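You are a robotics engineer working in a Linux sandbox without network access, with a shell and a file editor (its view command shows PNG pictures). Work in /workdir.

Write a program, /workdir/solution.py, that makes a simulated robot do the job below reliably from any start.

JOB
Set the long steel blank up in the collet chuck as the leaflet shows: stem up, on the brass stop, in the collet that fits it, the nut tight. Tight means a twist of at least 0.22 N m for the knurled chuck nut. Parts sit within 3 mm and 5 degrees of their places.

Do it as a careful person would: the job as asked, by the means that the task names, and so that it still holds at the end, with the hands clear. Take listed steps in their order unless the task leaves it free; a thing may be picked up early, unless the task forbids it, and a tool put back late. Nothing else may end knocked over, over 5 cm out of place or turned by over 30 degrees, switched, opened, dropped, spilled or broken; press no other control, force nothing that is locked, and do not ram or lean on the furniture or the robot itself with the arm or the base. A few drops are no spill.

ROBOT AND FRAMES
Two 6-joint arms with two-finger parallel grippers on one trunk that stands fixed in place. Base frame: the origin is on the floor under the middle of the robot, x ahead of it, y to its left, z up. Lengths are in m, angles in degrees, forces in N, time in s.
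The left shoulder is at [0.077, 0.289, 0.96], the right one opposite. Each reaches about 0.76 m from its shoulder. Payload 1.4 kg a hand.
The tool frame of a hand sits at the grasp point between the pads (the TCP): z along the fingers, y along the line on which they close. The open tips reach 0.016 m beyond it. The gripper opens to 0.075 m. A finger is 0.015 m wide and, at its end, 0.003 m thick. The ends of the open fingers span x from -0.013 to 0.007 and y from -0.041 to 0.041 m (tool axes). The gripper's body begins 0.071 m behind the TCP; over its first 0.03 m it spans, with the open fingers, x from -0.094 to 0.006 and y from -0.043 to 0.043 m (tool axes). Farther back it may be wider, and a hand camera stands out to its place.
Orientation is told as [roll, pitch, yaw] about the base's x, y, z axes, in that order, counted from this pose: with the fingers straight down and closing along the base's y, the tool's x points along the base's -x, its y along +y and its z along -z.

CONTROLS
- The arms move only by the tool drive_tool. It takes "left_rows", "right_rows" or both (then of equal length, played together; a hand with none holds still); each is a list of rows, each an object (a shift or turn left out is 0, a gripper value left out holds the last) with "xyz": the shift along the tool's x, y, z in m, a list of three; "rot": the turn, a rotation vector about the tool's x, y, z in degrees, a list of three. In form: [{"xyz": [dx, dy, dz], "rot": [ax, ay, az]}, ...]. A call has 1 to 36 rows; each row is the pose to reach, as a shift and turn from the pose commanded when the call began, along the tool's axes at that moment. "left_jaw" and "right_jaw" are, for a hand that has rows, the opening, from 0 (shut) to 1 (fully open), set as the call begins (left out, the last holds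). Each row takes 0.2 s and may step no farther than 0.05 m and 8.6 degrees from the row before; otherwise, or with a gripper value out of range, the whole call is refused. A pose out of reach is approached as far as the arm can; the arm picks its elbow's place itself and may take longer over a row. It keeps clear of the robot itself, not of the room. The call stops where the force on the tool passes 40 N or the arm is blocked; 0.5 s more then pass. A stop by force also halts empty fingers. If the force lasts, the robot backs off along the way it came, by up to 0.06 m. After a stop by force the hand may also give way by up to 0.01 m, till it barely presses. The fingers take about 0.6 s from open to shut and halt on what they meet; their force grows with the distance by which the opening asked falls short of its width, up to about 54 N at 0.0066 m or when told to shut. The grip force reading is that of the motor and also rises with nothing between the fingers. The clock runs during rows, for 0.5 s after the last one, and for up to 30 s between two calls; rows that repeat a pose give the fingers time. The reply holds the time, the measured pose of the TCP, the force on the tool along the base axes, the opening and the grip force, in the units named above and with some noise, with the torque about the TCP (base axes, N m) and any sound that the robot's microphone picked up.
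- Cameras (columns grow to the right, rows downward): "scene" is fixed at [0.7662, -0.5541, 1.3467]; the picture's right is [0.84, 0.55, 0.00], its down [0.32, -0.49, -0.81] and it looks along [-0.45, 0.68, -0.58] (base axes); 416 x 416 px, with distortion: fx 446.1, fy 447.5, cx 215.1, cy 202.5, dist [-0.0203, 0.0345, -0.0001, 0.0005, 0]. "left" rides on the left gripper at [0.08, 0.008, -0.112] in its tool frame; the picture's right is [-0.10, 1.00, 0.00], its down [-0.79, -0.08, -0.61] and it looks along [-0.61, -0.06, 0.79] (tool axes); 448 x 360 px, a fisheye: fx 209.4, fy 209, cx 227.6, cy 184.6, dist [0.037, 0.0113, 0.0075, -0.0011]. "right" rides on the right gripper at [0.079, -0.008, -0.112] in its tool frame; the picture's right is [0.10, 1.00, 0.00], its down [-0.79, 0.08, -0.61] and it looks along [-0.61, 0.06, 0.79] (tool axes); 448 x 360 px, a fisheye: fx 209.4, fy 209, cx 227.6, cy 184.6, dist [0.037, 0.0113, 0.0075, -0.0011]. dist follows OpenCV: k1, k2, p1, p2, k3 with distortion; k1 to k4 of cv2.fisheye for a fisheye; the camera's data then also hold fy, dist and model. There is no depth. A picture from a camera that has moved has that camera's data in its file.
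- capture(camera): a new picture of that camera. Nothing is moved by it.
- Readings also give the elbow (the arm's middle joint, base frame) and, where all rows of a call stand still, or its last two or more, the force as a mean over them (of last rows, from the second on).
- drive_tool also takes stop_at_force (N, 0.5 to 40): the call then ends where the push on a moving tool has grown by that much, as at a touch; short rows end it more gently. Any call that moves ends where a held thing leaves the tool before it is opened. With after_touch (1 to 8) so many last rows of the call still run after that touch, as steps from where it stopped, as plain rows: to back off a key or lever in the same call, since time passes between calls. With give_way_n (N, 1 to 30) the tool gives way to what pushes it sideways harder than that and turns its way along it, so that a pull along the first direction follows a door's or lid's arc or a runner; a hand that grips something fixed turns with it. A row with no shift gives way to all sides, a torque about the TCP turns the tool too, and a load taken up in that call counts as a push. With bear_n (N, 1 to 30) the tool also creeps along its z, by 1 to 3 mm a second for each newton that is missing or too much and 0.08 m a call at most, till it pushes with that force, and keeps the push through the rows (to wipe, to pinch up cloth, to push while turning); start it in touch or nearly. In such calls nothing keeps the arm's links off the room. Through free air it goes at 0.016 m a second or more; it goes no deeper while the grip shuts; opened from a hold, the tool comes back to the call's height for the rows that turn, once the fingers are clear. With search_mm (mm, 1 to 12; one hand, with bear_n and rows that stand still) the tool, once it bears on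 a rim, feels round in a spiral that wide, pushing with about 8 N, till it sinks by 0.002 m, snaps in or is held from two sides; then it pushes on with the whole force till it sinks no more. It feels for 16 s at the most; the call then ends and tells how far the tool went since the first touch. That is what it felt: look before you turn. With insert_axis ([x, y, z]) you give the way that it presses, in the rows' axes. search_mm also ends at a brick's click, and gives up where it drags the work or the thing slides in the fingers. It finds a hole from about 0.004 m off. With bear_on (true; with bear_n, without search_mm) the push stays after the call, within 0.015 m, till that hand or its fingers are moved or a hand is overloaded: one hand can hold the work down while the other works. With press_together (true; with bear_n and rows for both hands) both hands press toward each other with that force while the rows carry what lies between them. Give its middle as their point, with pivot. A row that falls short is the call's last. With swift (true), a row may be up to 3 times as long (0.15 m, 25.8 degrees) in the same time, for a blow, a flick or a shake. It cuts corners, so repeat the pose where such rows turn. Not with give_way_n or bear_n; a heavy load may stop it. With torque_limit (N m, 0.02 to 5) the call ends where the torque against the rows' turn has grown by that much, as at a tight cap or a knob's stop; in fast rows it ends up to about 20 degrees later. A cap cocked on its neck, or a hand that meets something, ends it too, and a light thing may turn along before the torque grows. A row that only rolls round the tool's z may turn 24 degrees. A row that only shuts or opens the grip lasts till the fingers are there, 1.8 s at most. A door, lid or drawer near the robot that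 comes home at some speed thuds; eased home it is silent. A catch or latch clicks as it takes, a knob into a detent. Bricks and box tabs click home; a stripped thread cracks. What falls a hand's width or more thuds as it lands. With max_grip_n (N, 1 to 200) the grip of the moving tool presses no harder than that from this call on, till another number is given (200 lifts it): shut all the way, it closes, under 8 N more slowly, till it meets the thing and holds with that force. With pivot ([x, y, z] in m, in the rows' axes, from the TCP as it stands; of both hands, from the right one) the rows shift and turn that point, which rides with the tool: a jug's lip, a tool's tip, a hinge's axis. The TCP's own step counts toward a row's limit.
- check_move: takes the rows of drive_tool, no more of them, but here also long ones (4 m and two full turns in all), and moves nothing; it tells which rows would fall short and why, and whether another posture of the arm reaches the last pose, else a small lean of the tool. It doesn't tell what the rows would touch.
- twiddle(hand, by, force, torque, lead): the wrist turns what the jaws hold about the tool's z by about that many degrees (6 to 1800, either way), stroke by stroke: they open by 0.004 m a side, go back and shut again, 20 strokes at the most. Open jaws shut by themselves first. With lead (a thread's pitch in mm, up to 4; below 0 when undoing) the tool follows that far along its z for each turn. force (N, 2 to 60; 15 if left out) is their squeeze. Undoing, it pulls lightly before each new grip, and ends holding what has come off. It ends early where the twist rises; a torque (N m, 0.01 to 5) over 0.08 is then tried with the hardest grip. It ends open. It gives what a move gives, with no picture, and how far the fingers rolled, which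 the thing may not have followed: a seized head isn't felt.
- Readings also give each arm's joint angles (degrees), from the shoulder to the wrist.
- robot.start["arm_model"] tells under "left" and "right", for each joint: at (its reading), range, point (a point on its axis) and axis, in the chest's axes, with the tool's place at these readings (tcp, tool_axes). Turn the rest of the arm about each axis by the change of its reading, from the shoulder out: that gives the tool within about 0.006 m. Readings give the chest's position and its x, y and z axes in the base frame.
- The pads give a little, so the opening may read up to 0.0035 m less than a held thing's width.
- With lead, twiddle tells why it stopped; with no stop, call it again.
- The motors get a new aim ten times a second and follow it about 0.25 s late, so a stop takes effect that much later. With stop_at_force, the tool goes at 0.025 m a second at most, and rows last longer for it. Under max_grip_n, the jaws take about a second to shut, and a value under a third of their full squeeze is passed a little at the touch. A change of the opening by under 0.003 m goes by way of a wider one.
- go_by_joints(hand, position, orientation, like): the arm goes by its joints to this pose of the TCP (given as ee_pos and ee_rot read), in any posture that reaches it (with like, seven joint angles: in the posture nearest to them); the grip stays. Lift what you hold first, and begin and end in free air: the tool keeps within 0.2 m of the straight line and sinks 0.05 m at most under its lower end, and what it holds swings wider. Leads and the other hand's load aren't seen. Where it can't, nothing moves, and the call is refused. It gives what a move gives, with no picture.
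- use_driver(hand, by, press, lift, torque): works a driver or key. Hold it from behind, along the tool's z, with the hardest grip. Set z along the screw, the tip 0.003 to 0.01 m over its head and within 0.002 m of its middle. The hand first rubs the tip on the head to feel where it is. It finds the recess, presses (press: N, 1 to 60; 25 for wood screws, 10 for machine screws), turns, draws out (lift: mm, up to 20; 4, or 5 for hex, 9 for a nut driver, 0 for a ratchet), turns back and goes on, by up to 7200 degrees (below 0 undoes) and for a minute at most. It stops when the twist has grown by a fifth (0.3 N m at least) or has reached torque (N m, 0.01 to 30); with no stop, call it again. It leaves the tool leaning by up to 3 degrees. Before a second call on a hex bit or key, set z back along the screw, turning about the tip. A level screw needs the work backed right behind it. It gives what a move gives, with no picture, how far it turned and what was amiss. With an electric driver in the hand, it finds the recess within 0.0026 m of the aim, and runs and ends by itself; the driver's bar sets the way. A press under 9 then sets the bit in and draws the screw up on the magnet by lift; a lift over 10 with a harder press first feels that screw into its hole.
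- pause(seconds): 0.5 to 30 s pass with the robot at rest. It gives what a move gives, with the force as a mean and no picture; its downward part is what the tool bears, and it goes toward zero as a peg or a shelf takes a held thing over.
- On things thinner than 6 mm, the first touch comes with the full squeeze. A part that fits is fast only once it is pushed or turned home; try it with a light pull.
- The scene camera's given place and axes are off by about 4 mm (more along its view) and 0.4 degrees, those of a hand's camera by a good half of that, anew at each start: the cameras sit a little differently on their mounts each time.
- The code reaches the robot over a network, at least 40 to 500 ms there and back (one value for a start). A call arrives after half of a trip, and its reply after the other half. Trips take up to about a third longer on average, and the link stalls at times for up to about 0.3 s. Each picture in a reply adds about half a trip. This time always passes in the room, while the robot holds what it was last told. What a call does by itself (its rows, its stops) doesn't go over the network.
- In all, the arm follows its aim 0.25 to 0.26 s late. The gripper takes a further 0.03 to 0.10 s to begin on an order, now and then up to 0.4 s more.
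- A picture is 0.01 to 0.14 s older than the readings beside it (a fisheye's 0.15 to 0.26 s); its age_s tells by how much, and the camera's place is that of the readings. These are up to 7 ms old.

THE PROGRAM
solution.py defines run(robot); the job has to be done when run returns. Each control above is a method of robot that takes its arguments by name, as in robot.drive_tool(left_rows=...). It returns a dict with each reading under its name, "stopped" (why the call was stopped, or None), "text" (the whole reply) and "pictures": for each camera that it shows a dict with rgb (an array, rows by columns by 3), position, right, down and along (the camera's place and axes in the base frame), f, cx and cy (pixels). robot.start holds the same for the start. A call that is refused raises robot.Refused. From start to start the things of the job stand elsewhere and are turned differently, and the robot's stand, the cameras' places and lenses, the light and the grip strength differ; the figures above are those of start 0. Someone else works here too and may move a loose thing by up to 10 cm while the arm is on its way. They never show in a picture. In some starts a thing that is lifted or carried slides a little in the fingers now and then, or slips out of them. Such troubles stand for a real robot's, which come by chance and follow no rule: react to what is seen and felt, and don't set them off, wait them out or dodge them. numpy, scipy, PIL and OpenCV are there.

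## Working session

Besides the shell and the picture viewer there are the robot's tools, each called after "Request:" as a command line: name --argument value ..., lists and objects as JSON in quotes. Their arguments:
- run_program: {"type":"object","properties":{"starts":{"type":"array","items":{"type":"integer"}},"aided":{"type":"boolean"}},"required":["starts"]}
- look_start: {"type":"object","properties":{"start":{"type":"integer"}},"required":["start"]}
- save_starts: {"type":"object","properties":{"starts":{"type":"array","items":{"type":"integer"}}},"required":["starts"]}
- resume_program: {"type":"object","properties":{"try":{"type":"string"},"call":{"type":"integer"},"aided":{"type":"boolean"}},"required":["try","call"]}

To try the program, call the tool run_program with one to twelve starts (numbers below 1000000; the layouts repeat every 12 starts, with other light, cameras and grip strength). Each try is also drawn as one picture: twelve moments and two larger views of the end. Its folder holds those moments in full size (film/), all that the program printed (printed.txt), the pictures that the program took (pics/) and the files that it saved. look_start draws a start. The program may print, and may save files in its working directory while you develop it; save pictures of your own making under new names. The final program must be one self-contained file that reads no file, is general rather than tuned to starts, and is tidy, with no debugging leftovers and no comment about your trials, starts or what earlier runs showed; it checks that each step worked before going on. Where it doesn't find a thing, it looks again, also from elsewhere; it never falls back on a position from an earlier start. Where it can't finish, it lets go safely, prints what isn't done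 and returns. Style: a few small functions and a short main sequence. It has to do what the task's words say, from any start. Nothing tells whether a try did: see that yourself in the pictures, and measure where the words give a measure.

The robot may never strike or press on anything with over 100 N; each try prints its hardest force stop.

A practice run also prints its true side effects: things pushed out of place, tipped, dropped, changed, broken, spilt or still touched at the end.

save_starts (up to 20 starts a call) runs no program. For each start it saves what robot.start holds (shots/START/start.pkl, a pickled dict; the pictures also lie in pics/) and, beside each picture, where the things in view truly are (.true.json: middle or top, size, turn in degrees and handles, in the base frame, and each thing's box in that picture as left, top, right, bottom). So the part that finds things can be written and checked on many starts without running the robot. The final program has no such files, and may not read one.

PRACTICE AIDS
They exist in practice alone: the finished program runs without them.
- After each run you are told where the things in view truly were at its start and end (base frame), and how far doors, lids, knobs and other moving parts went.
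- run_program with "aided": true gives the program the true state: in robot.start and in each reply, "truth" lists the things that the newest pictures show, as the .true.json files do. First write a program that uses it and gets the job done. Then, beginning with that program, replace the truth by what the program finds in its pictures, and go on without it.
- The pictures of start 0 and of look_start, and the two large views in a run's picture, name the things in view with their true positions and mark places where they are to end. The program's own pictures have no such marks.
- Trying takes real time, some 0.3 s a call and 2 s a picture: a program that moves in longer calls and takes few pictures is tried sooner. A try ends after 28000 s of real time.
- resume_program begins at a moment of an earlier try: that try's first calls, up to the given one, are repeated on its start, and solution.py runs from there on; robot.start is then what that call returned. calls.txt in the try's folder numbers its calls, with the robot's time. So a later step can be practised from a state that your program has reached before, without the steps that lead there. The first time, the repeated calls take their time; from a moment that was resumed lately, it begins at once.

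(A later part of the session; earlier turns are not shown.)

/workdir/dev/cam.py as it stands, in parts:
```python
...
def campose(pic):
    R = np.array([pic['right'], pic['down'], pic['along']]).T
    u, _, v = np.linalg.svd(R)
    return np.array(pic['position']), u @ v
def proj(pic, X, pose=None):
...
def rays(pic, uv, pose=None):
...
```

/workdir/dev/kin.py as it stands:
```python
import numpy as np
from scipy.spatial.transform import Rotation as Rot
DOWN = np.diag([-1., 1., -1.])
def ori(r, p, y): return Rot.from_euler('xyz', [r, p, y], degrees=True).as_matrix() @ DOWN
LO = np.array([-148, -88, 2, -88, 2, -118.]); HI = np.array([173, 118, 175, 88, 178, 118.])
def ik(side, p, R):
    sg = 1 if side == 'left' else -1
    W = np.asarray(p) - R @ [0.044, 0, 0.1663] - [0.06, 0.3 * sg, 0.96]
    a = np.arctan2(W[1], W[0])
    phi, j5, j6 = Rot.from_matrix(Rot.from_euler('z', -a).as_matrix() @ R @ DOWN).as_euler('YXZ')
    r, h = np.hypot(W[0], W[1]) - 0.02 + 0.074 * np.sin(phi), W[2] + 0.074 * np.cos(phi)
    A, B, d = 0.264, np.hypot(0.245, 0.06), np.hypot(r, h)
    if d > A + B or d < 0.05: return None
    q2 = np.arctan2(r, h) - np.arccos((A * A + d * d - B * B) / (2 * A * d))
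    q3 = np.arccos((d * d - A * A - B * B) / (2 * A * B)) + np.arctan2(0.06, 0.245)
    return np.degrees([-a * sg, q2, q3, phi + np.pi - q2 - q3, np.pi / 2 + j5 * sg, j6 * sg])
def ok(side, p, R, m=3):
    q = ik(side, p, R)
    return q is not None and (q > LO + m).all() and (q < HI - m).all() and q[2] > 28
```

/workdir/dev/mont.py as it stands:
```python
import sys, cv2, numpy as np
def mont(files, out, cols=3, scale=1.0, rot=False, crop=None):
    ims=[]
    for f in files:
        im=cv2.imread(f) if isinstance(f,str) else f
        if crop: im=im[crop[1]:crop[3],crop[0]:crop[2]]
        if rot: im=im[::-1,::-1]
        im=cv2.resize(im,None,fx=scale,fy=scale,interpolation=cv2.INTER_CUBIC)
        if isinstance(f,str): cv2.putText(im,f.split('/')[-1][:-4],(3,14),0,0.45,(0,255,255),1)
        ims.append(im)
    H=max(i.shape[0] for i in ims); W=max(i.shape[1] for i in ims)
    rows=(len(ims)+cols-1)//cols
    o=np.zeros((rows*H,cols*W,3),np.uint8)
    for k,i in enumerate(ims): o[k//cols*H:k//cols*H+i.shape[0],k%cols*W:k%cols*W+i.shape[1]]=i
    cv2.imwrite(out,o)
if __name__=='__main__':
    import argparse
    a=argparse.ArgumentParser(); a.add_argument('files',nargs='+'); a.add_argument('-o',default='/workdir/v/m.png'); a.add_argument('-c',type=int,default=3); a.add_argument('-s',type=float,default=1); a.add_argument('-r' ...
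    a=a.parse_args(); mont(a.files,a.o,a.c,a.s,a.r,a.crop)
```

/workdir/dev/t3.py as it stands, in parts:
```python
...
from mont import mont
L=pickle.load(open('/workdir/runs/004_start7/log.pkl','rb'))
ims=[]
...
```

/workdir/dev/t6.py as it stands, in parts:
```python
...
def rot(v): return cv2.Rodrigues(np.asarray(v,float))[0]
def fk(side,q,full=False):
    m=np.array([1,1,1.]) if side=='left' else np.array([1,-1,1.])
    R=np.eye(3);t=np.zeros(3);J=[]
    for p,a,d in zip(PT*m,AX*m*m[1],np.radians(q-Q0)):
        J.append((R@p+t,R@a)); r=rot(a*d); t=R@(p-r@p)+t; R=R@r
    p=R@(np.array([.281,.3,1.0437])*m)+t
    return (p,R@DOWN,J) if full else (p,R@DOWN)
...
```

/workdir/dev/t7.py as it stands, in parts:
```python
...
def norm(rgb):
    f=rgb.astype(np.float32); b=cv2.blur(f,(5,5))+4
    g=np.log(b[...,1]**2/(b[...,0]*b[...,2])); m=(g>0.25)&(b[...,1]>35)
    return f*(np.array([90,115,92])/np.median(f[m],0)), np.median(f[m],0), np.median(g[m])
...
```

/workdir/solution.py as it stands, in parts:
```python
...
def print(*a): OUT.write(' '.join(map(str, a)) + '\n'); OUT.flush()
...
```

View /workdir/v/m.png

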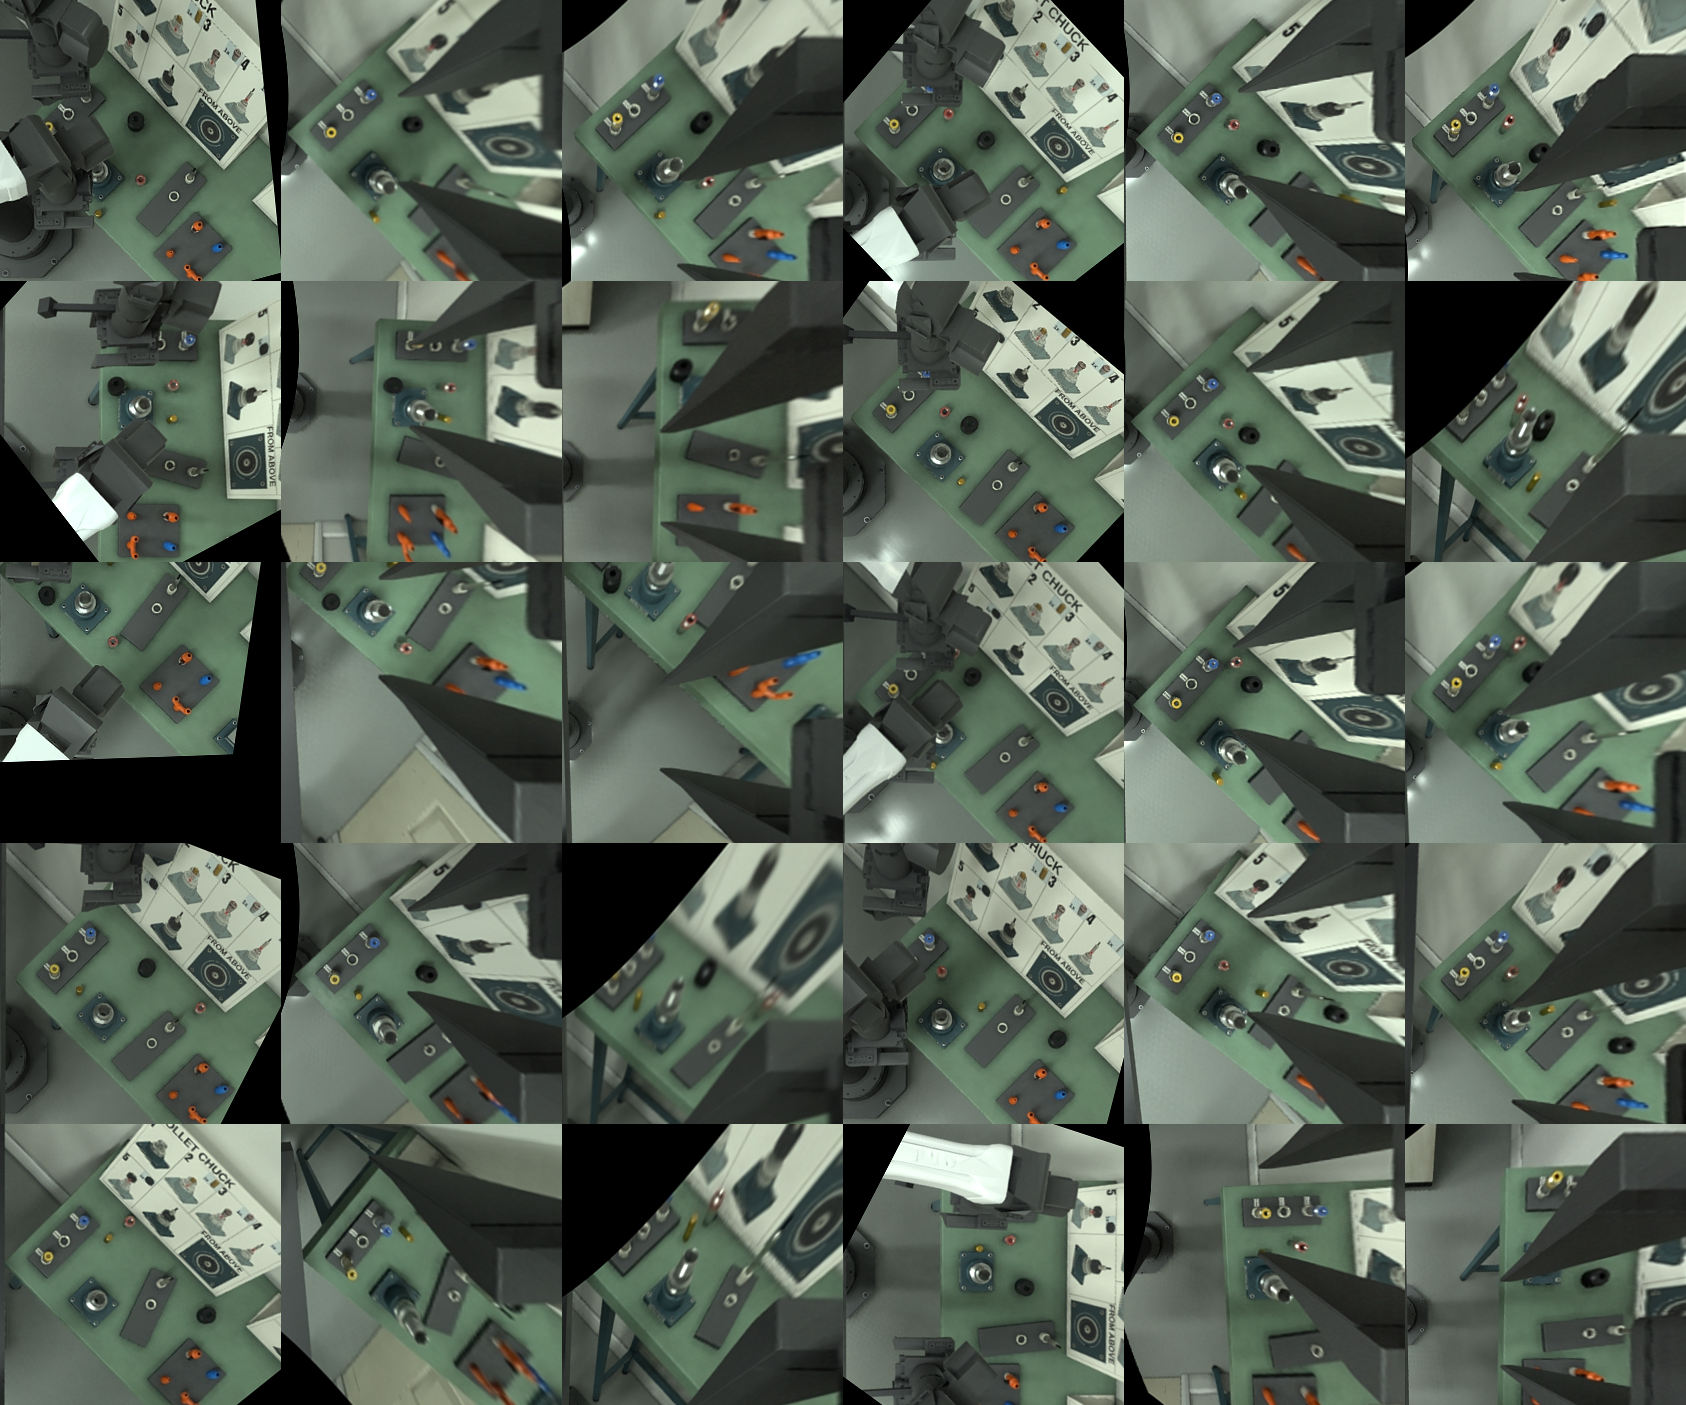

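```bash
cd /workdir/dev; cat > t8.py <<'EOF'
from t6 import *
D=pickle.load(open('obs.pkl','rb'))
for run,(L,LM,obs,poses) in D.items():
  for l in L[:12:2]:
    side=list(l[1]['pictures'])[0]; pic=l[1]['pictures'][side]; p=np.array(l[2][side+'_ee_pos']);R=ori(*l[2][side+'_ee_rot']); cp,cR=campose(pic)
    q=np.delete(l[2][side+'_joint angles'],2)
    print((R.T@(cp-p)-[.0795,.0078,-.1121])*1e3,(cp-p-R@[.0795,.0078,-.1121])*1e3,(fk(side,q)[0]-p)*1e3)
for i in range(8):
    s=pickle.load(open(f'/workdir/shots/{i}/start.pkl','rb'))
    o=[]
    for c,m in (('left',[.0795,.0078,-.1121]),('right',[.0795,-.0078,-.1118])):
        p=np.array(s[c+'_ee_pos']);R=ori(*s[c+'_ee_rot']);cp,cR=campose(s['pictures'][c]); o+=[(cp-p-R@m)*1e3,(np.add(s['arm_model'][c]['tcp'],[0,0,.96])-p)*1e3]
    print(np.round(o,1).ravel())
EOF
python3 t8.py
```

```text
[-0.4462 -1.004  -0.0526] [ 0.4406 -1.0061  0.0602] [ 0.2855  0.3475 -0.0143]
[-0.91   -0.5795  0.0358] [ 0.2393 -1.0522 -0.0285] [ 0.1061 -0.1154 -0.02  ]
[ 0.4273 -0.4205 -0.0629] [-0.0066 -0.5997  0.0607] [ 0.3915 -0.0298  0.1747]
[-0.6007 -1.0611  0.4901] [-0.091  -1.3088  0.0755] [ 0.1003 -0.5946  0.5833]
[-0.1161 -1.2811  0.2508] [ 0.1121 -1.2894  0.2057] [ 0.1308 -0.2288 -0.0149]
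[ 0.3    -0.8625 -0.1249] [ 0.0081 -0.9128  0.1279] [-0.3858  0.0486 -0.3552]
[-0.5786 -0.4788 -0.1498] [ 0.5772 -0.4811  0.148 ] [-0.3609 -0.2366 -0.0699]
[-0.9219  0.2416 -0.3611] [ 0.8222 -0.4791  0.3647] [-0.2396  0.1949 -0.2065]
[-0.3634 -0.9704 -0.0768] [ 0.9426 -0.4311  0.0735] [-0.2712  0.1012 -0.1406]
[-0.5675  0.1509  0.3339] [ 0.5869 -0.292   0.1631] [-0.0367 -0.0142  0.3333]
[-0.9369 -0.1178  0.124 ] [ 0.9375 -0.1513 -0.0732] [-0.3177  0.2225 -0.3924]
[-0.6554 -0.5677 -0.2259] [ 0.8081 -0.3128  0.2279] [ 0.1601 -0.0488 -0.1238]
[ 1.1 -0.2 -0.2  0.1  0.2 -0.1  1.3 -0.9 -0.   0.1  0.1  0. ]
[ 0.2  0.5  0.2 -0.2 -0.1  0.2  0.7  1.  -0.   0.   0.3  0. ]
[-0.2 -0.3 -0.   0.1  0.1 -0.1 -1.1 -0.1 -0.3 -0.1  0.2 -0.1]
[ 0.6  0.1 -0.  -0.1  0.  -0.   0.9 -0.4  0.1  0.   0.   0.1]
[ 0.4  0.7 -0.  -0.1 -0.1 -0.1  0.7  0.7  0.1  0.1  0.   0.2]
[-0.2  0.1 -0.   0.1 -0.1 -0.1 -0.5  0.6 -0.1  0.1 -0.1  0. ]
[ 0.9  0.5  0.1 -0.1 -0.1  0.   0.6  0.6 -0.2  0.   0.   0. ]
[ 0.1 -0.7  0.2  0.   0.1  0.2 -0.3 -1.2 -0.   0.2  0.   0.1]
```

View /workdir/v/m2.png

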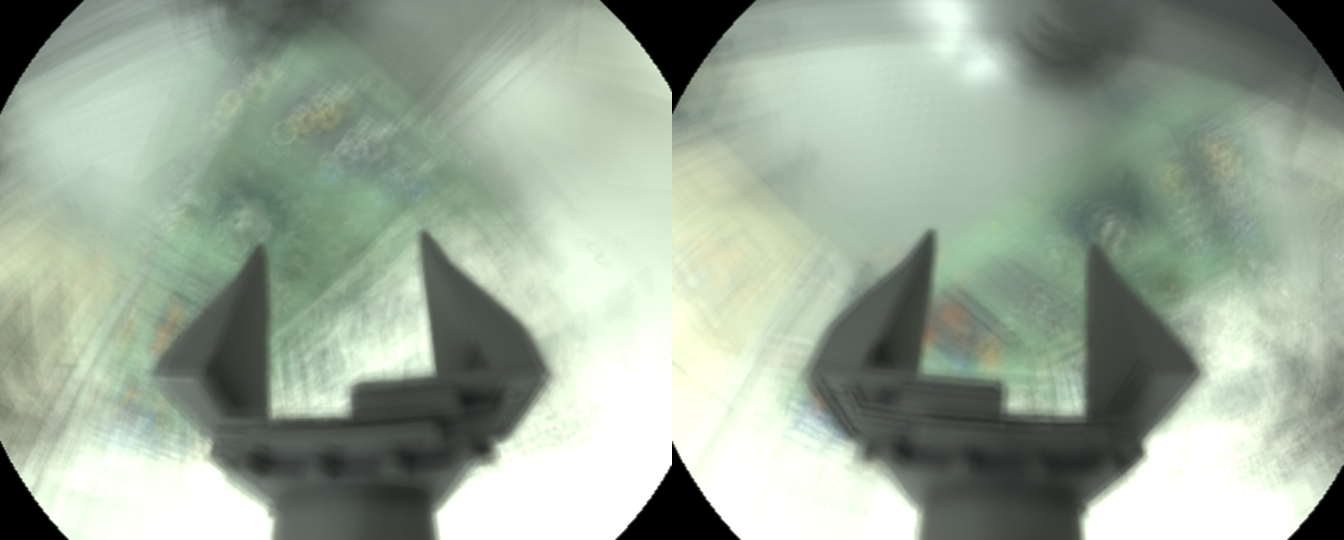

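```bash
cd /workdir/dev; cat > t9.py <<'EOF'
from rings import *
L=pickle.load(open('/workdir/runs/004_start7/log.pkl','rb'))
A=np.mean([l[1]['pictures']['left']['rgb'] for l in L if 'left' in l[1]['pictures']],0)
B=[l[1]['pictures']['right']['rgb'] for l in L if 'right' in l[1]['pictures']]
ims=[]
for im in [A,B[-2]]:
    x0,y0,s=90,140,6
    o=cv2.resize(np.clip(im[y0:300,x0:380,::-1]*1.7,0,255).astype(np.uint8),None,fx=s,fy=s,interpolation=cv2.INTER_CUBIC)
    for x in range(x0,380,10):
        cv2.putText(o,str(x),((x-x0)*s-10,20),0,.45,(0,0,255))
        for y in range(y0,300,10):
            cv2.circle(o,((x-x0)*s+3,(y-y0)*s+3),2,(0,0,255),-1); cv2.putText(o,str(y),(8,(y-y0)*s+6),0,.45,(0,0,255))
    ims.append(o)
cv2.imwrite('/workdir/v/m.png',ims[0])
EOF
python3 t9.py
```

```text
(no output)
```

View /workdir/v/m.png

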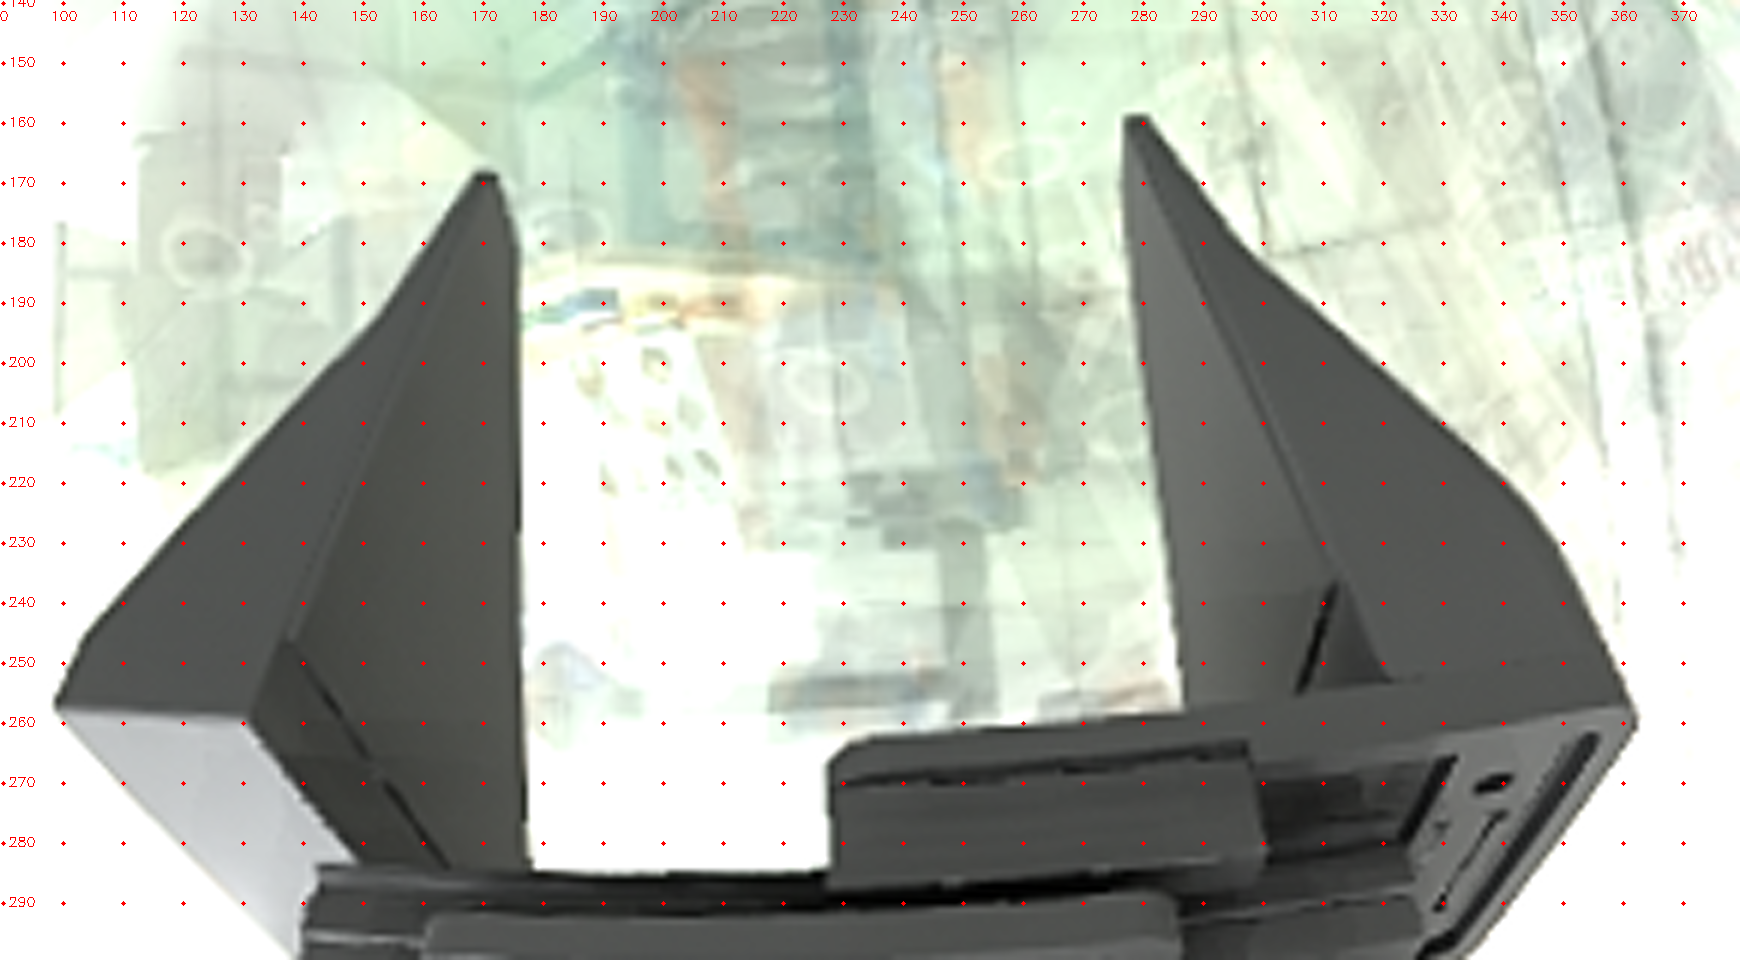

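```bash
cd /workdir/dev; cat > t10.py <<'EOF'
from t6 import *
from scipy.optimize._numdiff import approx_derivative
MNT={'left':(np.array([.0795,.0078,-.1121]),Rot.from_rotvec([-28.4097,-31.3779,91.7747],degrees=True).as_matrix()),'right':(np.array([.0795,-.0078,-.1118]),Rot.from_rotvec([-30.5425,-27.7394,81.1092],degrees=True).as_matrix())}
PIC=[(c,pickle.load(open(f'/workdir/shots/{i}/start.pkl','rb'))['pictures'][c]) for i in range(48) for c in MNT]
pic=PIC[14][1]; p,R=MNT['left']; p=p+[.002,.002,0]
def hit(uv,ax,v): d=rays(pic,uv,(p,R)); return p+d*(v-p[ax])/d[ax]
V0=np.array([hit((177.8,284),1,-.0385),hit((175.7,182),1,-.0375),hit((172.3,168.5),1,-.0375),hit((168.5,168.2),1,-.040),hit((152,193.5),0,.006),hit((103.5,245.5),0,.006),hit((98.5,257),0,.006)])*[1,-1,1]
print(V0); print(np.array([hit((287,257),1,.0385),hit((276.5,170),1,.0375),hit((276.8,159),1,.0375),hit((280.8,158.6),1,.040),hit((296,180),0,.006),hit((345,224),0,.006),hit((362,259),0,.006)]))
SEG=[(0,1,np.linspace(.35,.95,8)),(1,2,[.3,.6]),(2,3,[.4,.5,.6]),(3,4,np.linspace(.15,.85,6)),(4,5,np.linspace(.1,.7,8))]
def pts(V):
    P=np.array([V[a]+(V[b]-V[a])*t for a,b,T in SEG for t in T]); D=np.array([V[b]-V[a] for a,b,T in SEG for t in T])
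    return np.r_[P,P*[1,-1,1]],np.r_[D,-D*[1,-1,1]]
def pose(c,m): return MNT[c][0]+m[:3],rot(m[3:])@MNT[c][1]
def meas(c,pic,V,m,reach):
    P,D=pts(V); uv=proj(pic,P,pose(c,m)); t=proj(pic,P+D*.01,pose(c,m))-uv; t/=np.linalg.norm(t,axis=1)[:,None]; n=np.c_[t[:,1],-t[:,0]]
    s=np.arange(-reach,reach+.01,.25); Q=(uv[:,None]+s[None,:,None]*n[:,None]).astype(np.float32)
    I=cv2.remap(cv2.GaussianBlur(pic['rgb'].astype(np.float32).mean(2),(0,0),.7),Q[...,0],Q[...,1],cv2.INTER_CUBIC)
    G=(I[:,4:]-I[:,:-4]); G2=G/(I[:,:-4]+10)**(1 if reach>3 else 0); k=G2.argmax(1)
    return uv+s[k+2][:,None]*n,n*(G.max(1)>6)[:,None]
sm=np.array([.002]*3+[.004]*3); sv=np.full((6,3),.004); sv[1:3,1]=1e-5; sv[3:,0]=.001; sv[2,2]=.001; sv[0,1]=.001
sig=np.r_[sv.ravel(),np.tile(sm,len(PIC))]; z=np.zeros(len(sig))
for reach in (9,5,2.5,2):
    x=z*sig; V=V0[:6]+x[:18].reshape(6,3); M=[meas(c,pic,V,x[18+6*k:24+6*k],reach) for k,(c,pic) in enumerate(PIC)]; N=len(M[0][0])
    def f(z):
        x=z*sig; P=pts(V0[:6]+x[:18].reshape(6,3))[0]
        r=np.concatenate([((proj(pic,P,pose(c,x[18+6*k:24+6*k]))-M[k][0])*M[k][1]).sum(1) for k,(c,pic) in enumerate(PIC)])/.3
        return np.r_[r,z]
    S=lil_matrix((N*len(PIC)+len(z),len(z))); S[:N*len(PIC),:18]=1
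    for k in range(len(PIC)): S[N*k:N*k+N,18+6*k:24+6*k]=1
    for i in range(len(z)): S[N*len(PIC)+i,i]=1
    for _ in range(5):
        J=approx_derivative(f,z,method='2-point',abs_step=1e-5,sparsity=S).toarray(); r=f(z); w=1/(1+(r/reach*1.5)**2); w[-len(z):]=1
        z=z-np.linalg.solve(J.T@(J*w[:,None]),J.T@(w*r))
    print(reach,np.median(abs(f(z)[:N*len(PIC)]))*.3)
x=z*sig; print((V0[:6]+x[:18].reshape(6,3))*1e3); m=x[18:].reshape(-1,2,6); print(m.mean(0)*1e3,m.std(0)*1e3); print(m[[7,0]]*1e3)
EOF
python3 t10.py
```

```text
[[-0.0522  0.0385 -0.0483]
 [-0.006   0.0375  0.0096]
 [ 0.0053  0.0375  0.0108]
 [ 0.0062  0.04    0.0102]
 [ 0.006   0.0446 -0.0171]
 [ 0.006   0.0617 -0.0572]
 [ 0.006   0.0616 -0.0644]]
[[-0.0444  0.0385 -0.0354]
 [-0.0063  0.0375  0.015 ]
 [ 0.0029  0.0375  0.0155]
 [ 0.0042  0.04    0.0137]
 [ 0.006   0.0434 -0.0147]
 [ 0.006   0.0591 -0.0522]
 [ 0.006   0.0593 -0.0726]]
9 0.2378630299819599
5 0.1565332751471014
2.5 0.11618004158263952
2 0.11386292075410819
[[-57.0294  39.4191 -43.6451]
 [ -6.4518  37.4985  15.5448]
 [  5.6781  37.499   15.2261]
 [  6.1496  40.0532  15.5757]
 [  6.1016  44.87   -11.8041]
 [  7.4622  63.0108 -58.7893]]
[[ 0.285   0.0554 -0.2149 -1.3664 -0.0935 -0.3054]
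 [-0.3842  0.349  -0.2583 -1.6986 -0.0722 -0.007 ]] [[2.0634 1.2735 2.3831 2.4753 2.2601 1.9736]
 [2.0526 1.3386 2.3672 1.8001 2.0875 1.8112]]
[[[ 2.8563  2.4558  1.9708 -2.0991  3.8511  1.2168]
  [-1.6785 -0.1984 -3.0572 -3.0805  1.8848  0.4097]]

 [[ 1.4188  0.4829 -3.6208  0.7747 -0.1559 -1.8113]
  [-1.4806 -0.7456  0.7721 -1.7927  1.2653 -0.1224]]]
```

```bash
cd /workdir/dev; cat > t11.py <<'EOF'
from rings import *
import json
def norm(rgb):
    f=rgb.astype(np.float32); b=cv2.blur(f,(5,5))+4
    g=np.log(b[...,1]**2/(b[...,0]*b[...,2])); m=(g>0.22)&(b[...,1]>35)
    return f*(np.array([95,115,95],np.float32)/np.median(f[m],0))
def sample(pic,X):
    uv=proj(pic,X).astype(np.float32)
    return cv2.remap(pic['rgb'],uv[...,0],uv[...,1],cv2.INTER_LINEAR,borderValue=(np.nan,)*3)
def ann(m,a,b,res):
    g=np.arange(-int(b/res),int(b/res)+1)*res; r=np.hypot(*np.meshgrid(g,g)); k=((r>=a)&(r<=b)).astype(np.float32)
    return cv2.filter2D(m.astype(np.float32),-1,k/k.sum())
def green(c): r,g,b=np.moveaxis(c+4,-1,0); return (g>1.08*r)&(g>1.08*b)&(g>30)
def teal(c): r,g,b=np.moveaxis(c+4,-1,0); return (b>1.17*r)&(g>1.1*r)&(b>.98*g)&(b<1.35*g)
def white(c): r,g,b=np.moveaxis(c+4,-1,0); return (r>125)&(g<1.08*r)
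for i in range(48):
    s=pickle.load(open(f'/workdir/shots/{i}/start.pkl','rb')); o=f'{i} {i%12}'
    T={t['name']:t for j in range(i%12,48,12) for t in json.load(open(f'/workdir/shots/{j}/pics/000_scene.true.json'))['things']}
    for c in ['scene','left','right']:
        pic=dict(s['pictures'][c]); pic['rgb']=norm(pic['rgb'])
        res=.003; G=np.stack([*np.meshgrid(np.arange(.15,.8,res),np.arange(-.65,.65,res))],-1); G=np.dstack([G,np.full(G.shape[:2],.732)])
        C=sample(pic,G); t=teal(C)
        S=ann(t,.02,.046,res)*ann(green(C),.06,.08,res)*(1-ann(t,.062,.08,res))**4
        k=np.unravel_index(S.argmax(),S.shape); best=G[k]; S2=S*(np.linalg.norm(G-best,axis=2)>.1)
        o+=f' | {best[:2].round(3)} {S.max():.2f} {S2.max():.2f}'
        if c=='scene':
            A=np.radians(np.arange(-80,80,1.)); sc=[]
            for a in A:
                n=np.array([np.cos(a),np.sin(a),0]);u=np.array([n[1],-n[0],0]); d=np.arange(-.16,.34,.003)
                C=sample(pic,np.r_[best[:2],.722]+d[:,None,None]*n+np.arange(-.2,.25,.01)[None,:,None]*u); g=green(C);w=white(C)
                lf=(g[:-4]&w[4:]).mean(1)*(d[2:-2]>.12); fr=(~g[:-4]&g[4:]).mean(1)*(d[2:-2]<-.04)
                sc.append((lf.max()+.5*fr.max(),np.degrees(a),d[2:-2][lf.argmax()]+n@best))
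            sc=max(sc); o+=f' leaf {np.round(sc,3)}'
            if 'collet chuck leaflet' in T:
                l=T['collet chuck leaflet']; a=np.radians(sc[1]); o+=f" err {sc[1]-l['yaw']-90:.0f} {sc[2]-np.dot(l['centre'][:2],[np.cos(a),np.sin(a)])+.06:.3f}"
    if i<36: print(o)
EOF
python3 t11.py | tr -s ' '
```

```text
0 0 | [ 0.399 -0.002] 0.52 0.09 leaf [ 1.4 47. 0.48] err -1 0.003 | [0.378 0.022] 0.49 0.10 | [0.414 0.001] 0.54 0.10
1 1 | [ 0.405 -0.005] 0.53 0.11 leaf [ 1.389 45. 0.513] err 0 -0.004 | [0.372 0.028] 0.47 0.10 | [0.408 0.007] 0.58 0.10
2 2 | [0.396 0.01 ] 0.20 0.12 leaf [ 1.144 45. 0.523] err 1 0.000 | [0.381 0.013] 0.50 0.10 | [0.393 0.016] 0.50 0.09
3 3 | [0.39 0.025] 0.59 0.11 leaf [ 1.356 43. 0.52 ] err 0 0.014 | [0.399 0.007] 0.46 0.39 | [0.393 0.022] 0.60 0.25
4 4 | [0.486 0.133] 0.60 0.28 leaf [1.244 2. 0.705] err -1 -0.002 | [0.453 0.112] 0.46 0.13 | [0.465 0.178] 0.21 0.18
5 5 | [0.399 0.004] 0.28 0.12 leaf [ 1.211 46. 0.504] err 1 -0.006 | [ 0.384 -0.002] 0.43 0.23 | [0.411 0.034] 0.52 0.09
6 6 | [0.363 0.322] 0.56 0.13 leaf [ 1.278 46. 0.723] err 1 0.007 | [0.366 0.325] 0.61 0.09 | [0.372 0.376] 0.54 0.12
7 7 | [ 0.399 -0.002] 0.51 0.11 leaf [ 1.433 44. 0.513] err 0 -0.003 | [ 0.411 -0.008] 0.38 0.08 | [0.39 0.013] 0.54 0.07
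8 8 | [0.393 0.019] 0.17 0.11 leaf [ 1.122 45. 0.518] err 0 0.001 | [0.396 0.004] 0.37 0.08 | [0.399 0.028] 0.53 0.10
9 9 | [0.405 0.013] 0.33 0.12 leaf [ 1.111 45. 0.517] err -1 0.003 | [0.396 0.022] 0.43 0.09 | [ 0.399 -0.002] 0.57 0.08
10 10 | [0.411 0.004] 0.52 0.43 leaf [ 1.222 46. 0.515] err 1 0.003 | [0.438 0.022] 0.51 0.10 | [0.387 0.013] 0.59 0.08
11 11 | [0.483 0.073] 0.61 0.10 leaf [1.233 0. 0.71 ] | [0.483 0.073] 0.48 0.27 | [ 0.516 -0.389] 0.29 0.24
12 0 | [ 0.396 -0.002] 0.54 0.10 leaf [ 1.322 47. 0.472] err -1 -0.005 | [0.381 0.028] 0.40 0.09 | [0.411 0.001] 0.49 0.09
13 1 | [0.396 0.013] 0.63 0.13 leaf [ 1.233 44. 0.527] err -1 0.005 | [0.372 0.019] 0.52 0.15 | [0.408 0.007] 0.49 0.09
14 2 | [0.405 0.007] 0.20 0.12 leaf [ 1.133 45. 0.524] err 1 0.002 | [0.381 0.01 ] 0.50 0.08 | [0.396 0.01 ] 0.57 0.09
15 3 | [0.393 0.031] 0.33 0.12 leaf [ 0.967 44. 0.513] err 1 0.012 | [0.399 0.004] 0.47 0.11 | [ 0.381 -0.002] 0.56 0.10
16 4 | [0.489 0.133] 0.35 0.10 leaf [1.178 2. 0.714] err -1 0.007 | [0.471 0.136] 0.51 0.24 | [ 0.501 -0.353] 0.22 0.14
17 5 | [0.39 0.013] 0.67 0.12 leaf [ 1.211 46. 0.507] err 1 -0.003 | [ 0.384 -0.008] 0.51 0.10 | [ 0.408 -0.002] 0.60 0.37
18 6 | [0.36 0.337] 0.66 0.13 leaf [ 1.167 45. 0.729] err 0 0.012 | [0.369 0.325] 0.57 0.09 | [0.372 0.373] 0.54 0.16
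19 7 | [0.402 0.013] 0.17 0.16 leaf [ 0.989 44. 0.519] err 0 0.004 | [ 0.396 -0.005] 0.47 0.26 | [0.393 0.019] 0.54 0.10
20 8 | [0.405 0.016] 0.67 0.12 leaf [ 1.344 45. 0.525] err 0 0.008 | [0.396 0.01 ] 0.50 0.21 | [ 0.798 -0.314] 0.73 0.60
21 9 | [0.399 0.001] 0.61 0.15 leaf [ 1.256 46. 0.502] err 0 -0.007 | [0.399 0.028] 0.49 0.10 | [ 0.402 -0.005] 0.52 0.08
22 10 | [0.381 0.007] 0.65 0.11 leaf [ 1.389 45. 0.501] err 0 -0.016 | [0.435 0.031] 0.53 0.09 | [0.417 0.007] 0.63 0.27
23 11 | [0.483 0.082] 0.66 0.19 leaf [1.211 0. 0.71 ] | [0.492 0.067] 0.35 0.27 | [ 0.51 -0.392] 0.28 0.17
24 0 | [0.396 0.007] 0.22 0.19 leaf [ 1.211 47. 0.475] err -1 -0.002 | [0.375 0.022] 0.50 0.10 | [0.411 0.004] 0.48 0.11
25 1 | [0.393 0.022] 0.19 0.16 leaf [ 1. 46. 0.516] err 1 0.004 | [0.375 0.031] 0.48 0.11 | [0.405 0.01 ] 0.56 0.08
26 2 | [0.402 0.01 ] 0.47 0.11 leaf [ 0.711 46. 0.519] err 2 0.002 | [0.384 0.013] 0.47 0.09 | [0.393 0.013] 0.53 0.08
27 3 | [0.402 0.01 ] 0.23 0.15 leaf [ 1.178 42. 0.517] err -1 0.006 | [ 0.798 -0.335] 0.53 0.47 | [ 0.381 -0.005] 0.59 0.11
28 4 | [0.486 0.124] 0.56 0.10 leaf [1.189 4. 0.708] err 1 -0.002 | [0.459 0.13 ] 0.35 0.21 | [0.459 0.184] 0.18 0.18
29 5 | [0.399 0.004] 0.61 0.25 leaf [ 1.233 44. 0.52 ] err -1 -0.001 | [ 0.39 -0.005] 0.45 0.21 | [0.411 0.034] 0.52 0.12
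30 6 | [0.357 0.325] 0.69 0.14 leaf [ 1.122 45. 0.712] err 0 -0.004 | [0.366 0.337] 0.54 0.05 | [0.372 0.373] 0.55 0.12
31 7 | [0.387 0.01 ] 0.53 0.19 leaf [ 1.344 45. 0.508] err 1 -0.003 | [ 0.405 -0.008] 0.42 0.15 | [0.39 0.019] 0.54 0.08
32 8 | [0.39 0.001] 0.55 0.09 leaf [ 1.411 45. 0.509] err 0 -0.008 | [0.393 0.001] 0.48 0.08 | [0.402 0.028] 0.57 0.10
33 9 | [0.726 0.07 ] 0.13 0.11 leaf [ 0.3 -40. 0.633] err -86 0.372 | [0.399 0.028] 0.42 0.07 | [0.399 0.001] 0.55 0.10
34 10 | [0.396 0.004] 0.65 0.13 leaf [ 1.411 45. 0.516] err 0 -0.001 | [0.399 0.016] 0.51 0.08 | [0.417 0.007] 0.62 0.35
35 11 | [0.489 0.076] 0.41 0.30 leaf [1.2 0. 0.713] | [0.489 0.067] 0.56 0.28 | [ 0.507 -0.407] 0.19 0.16
```

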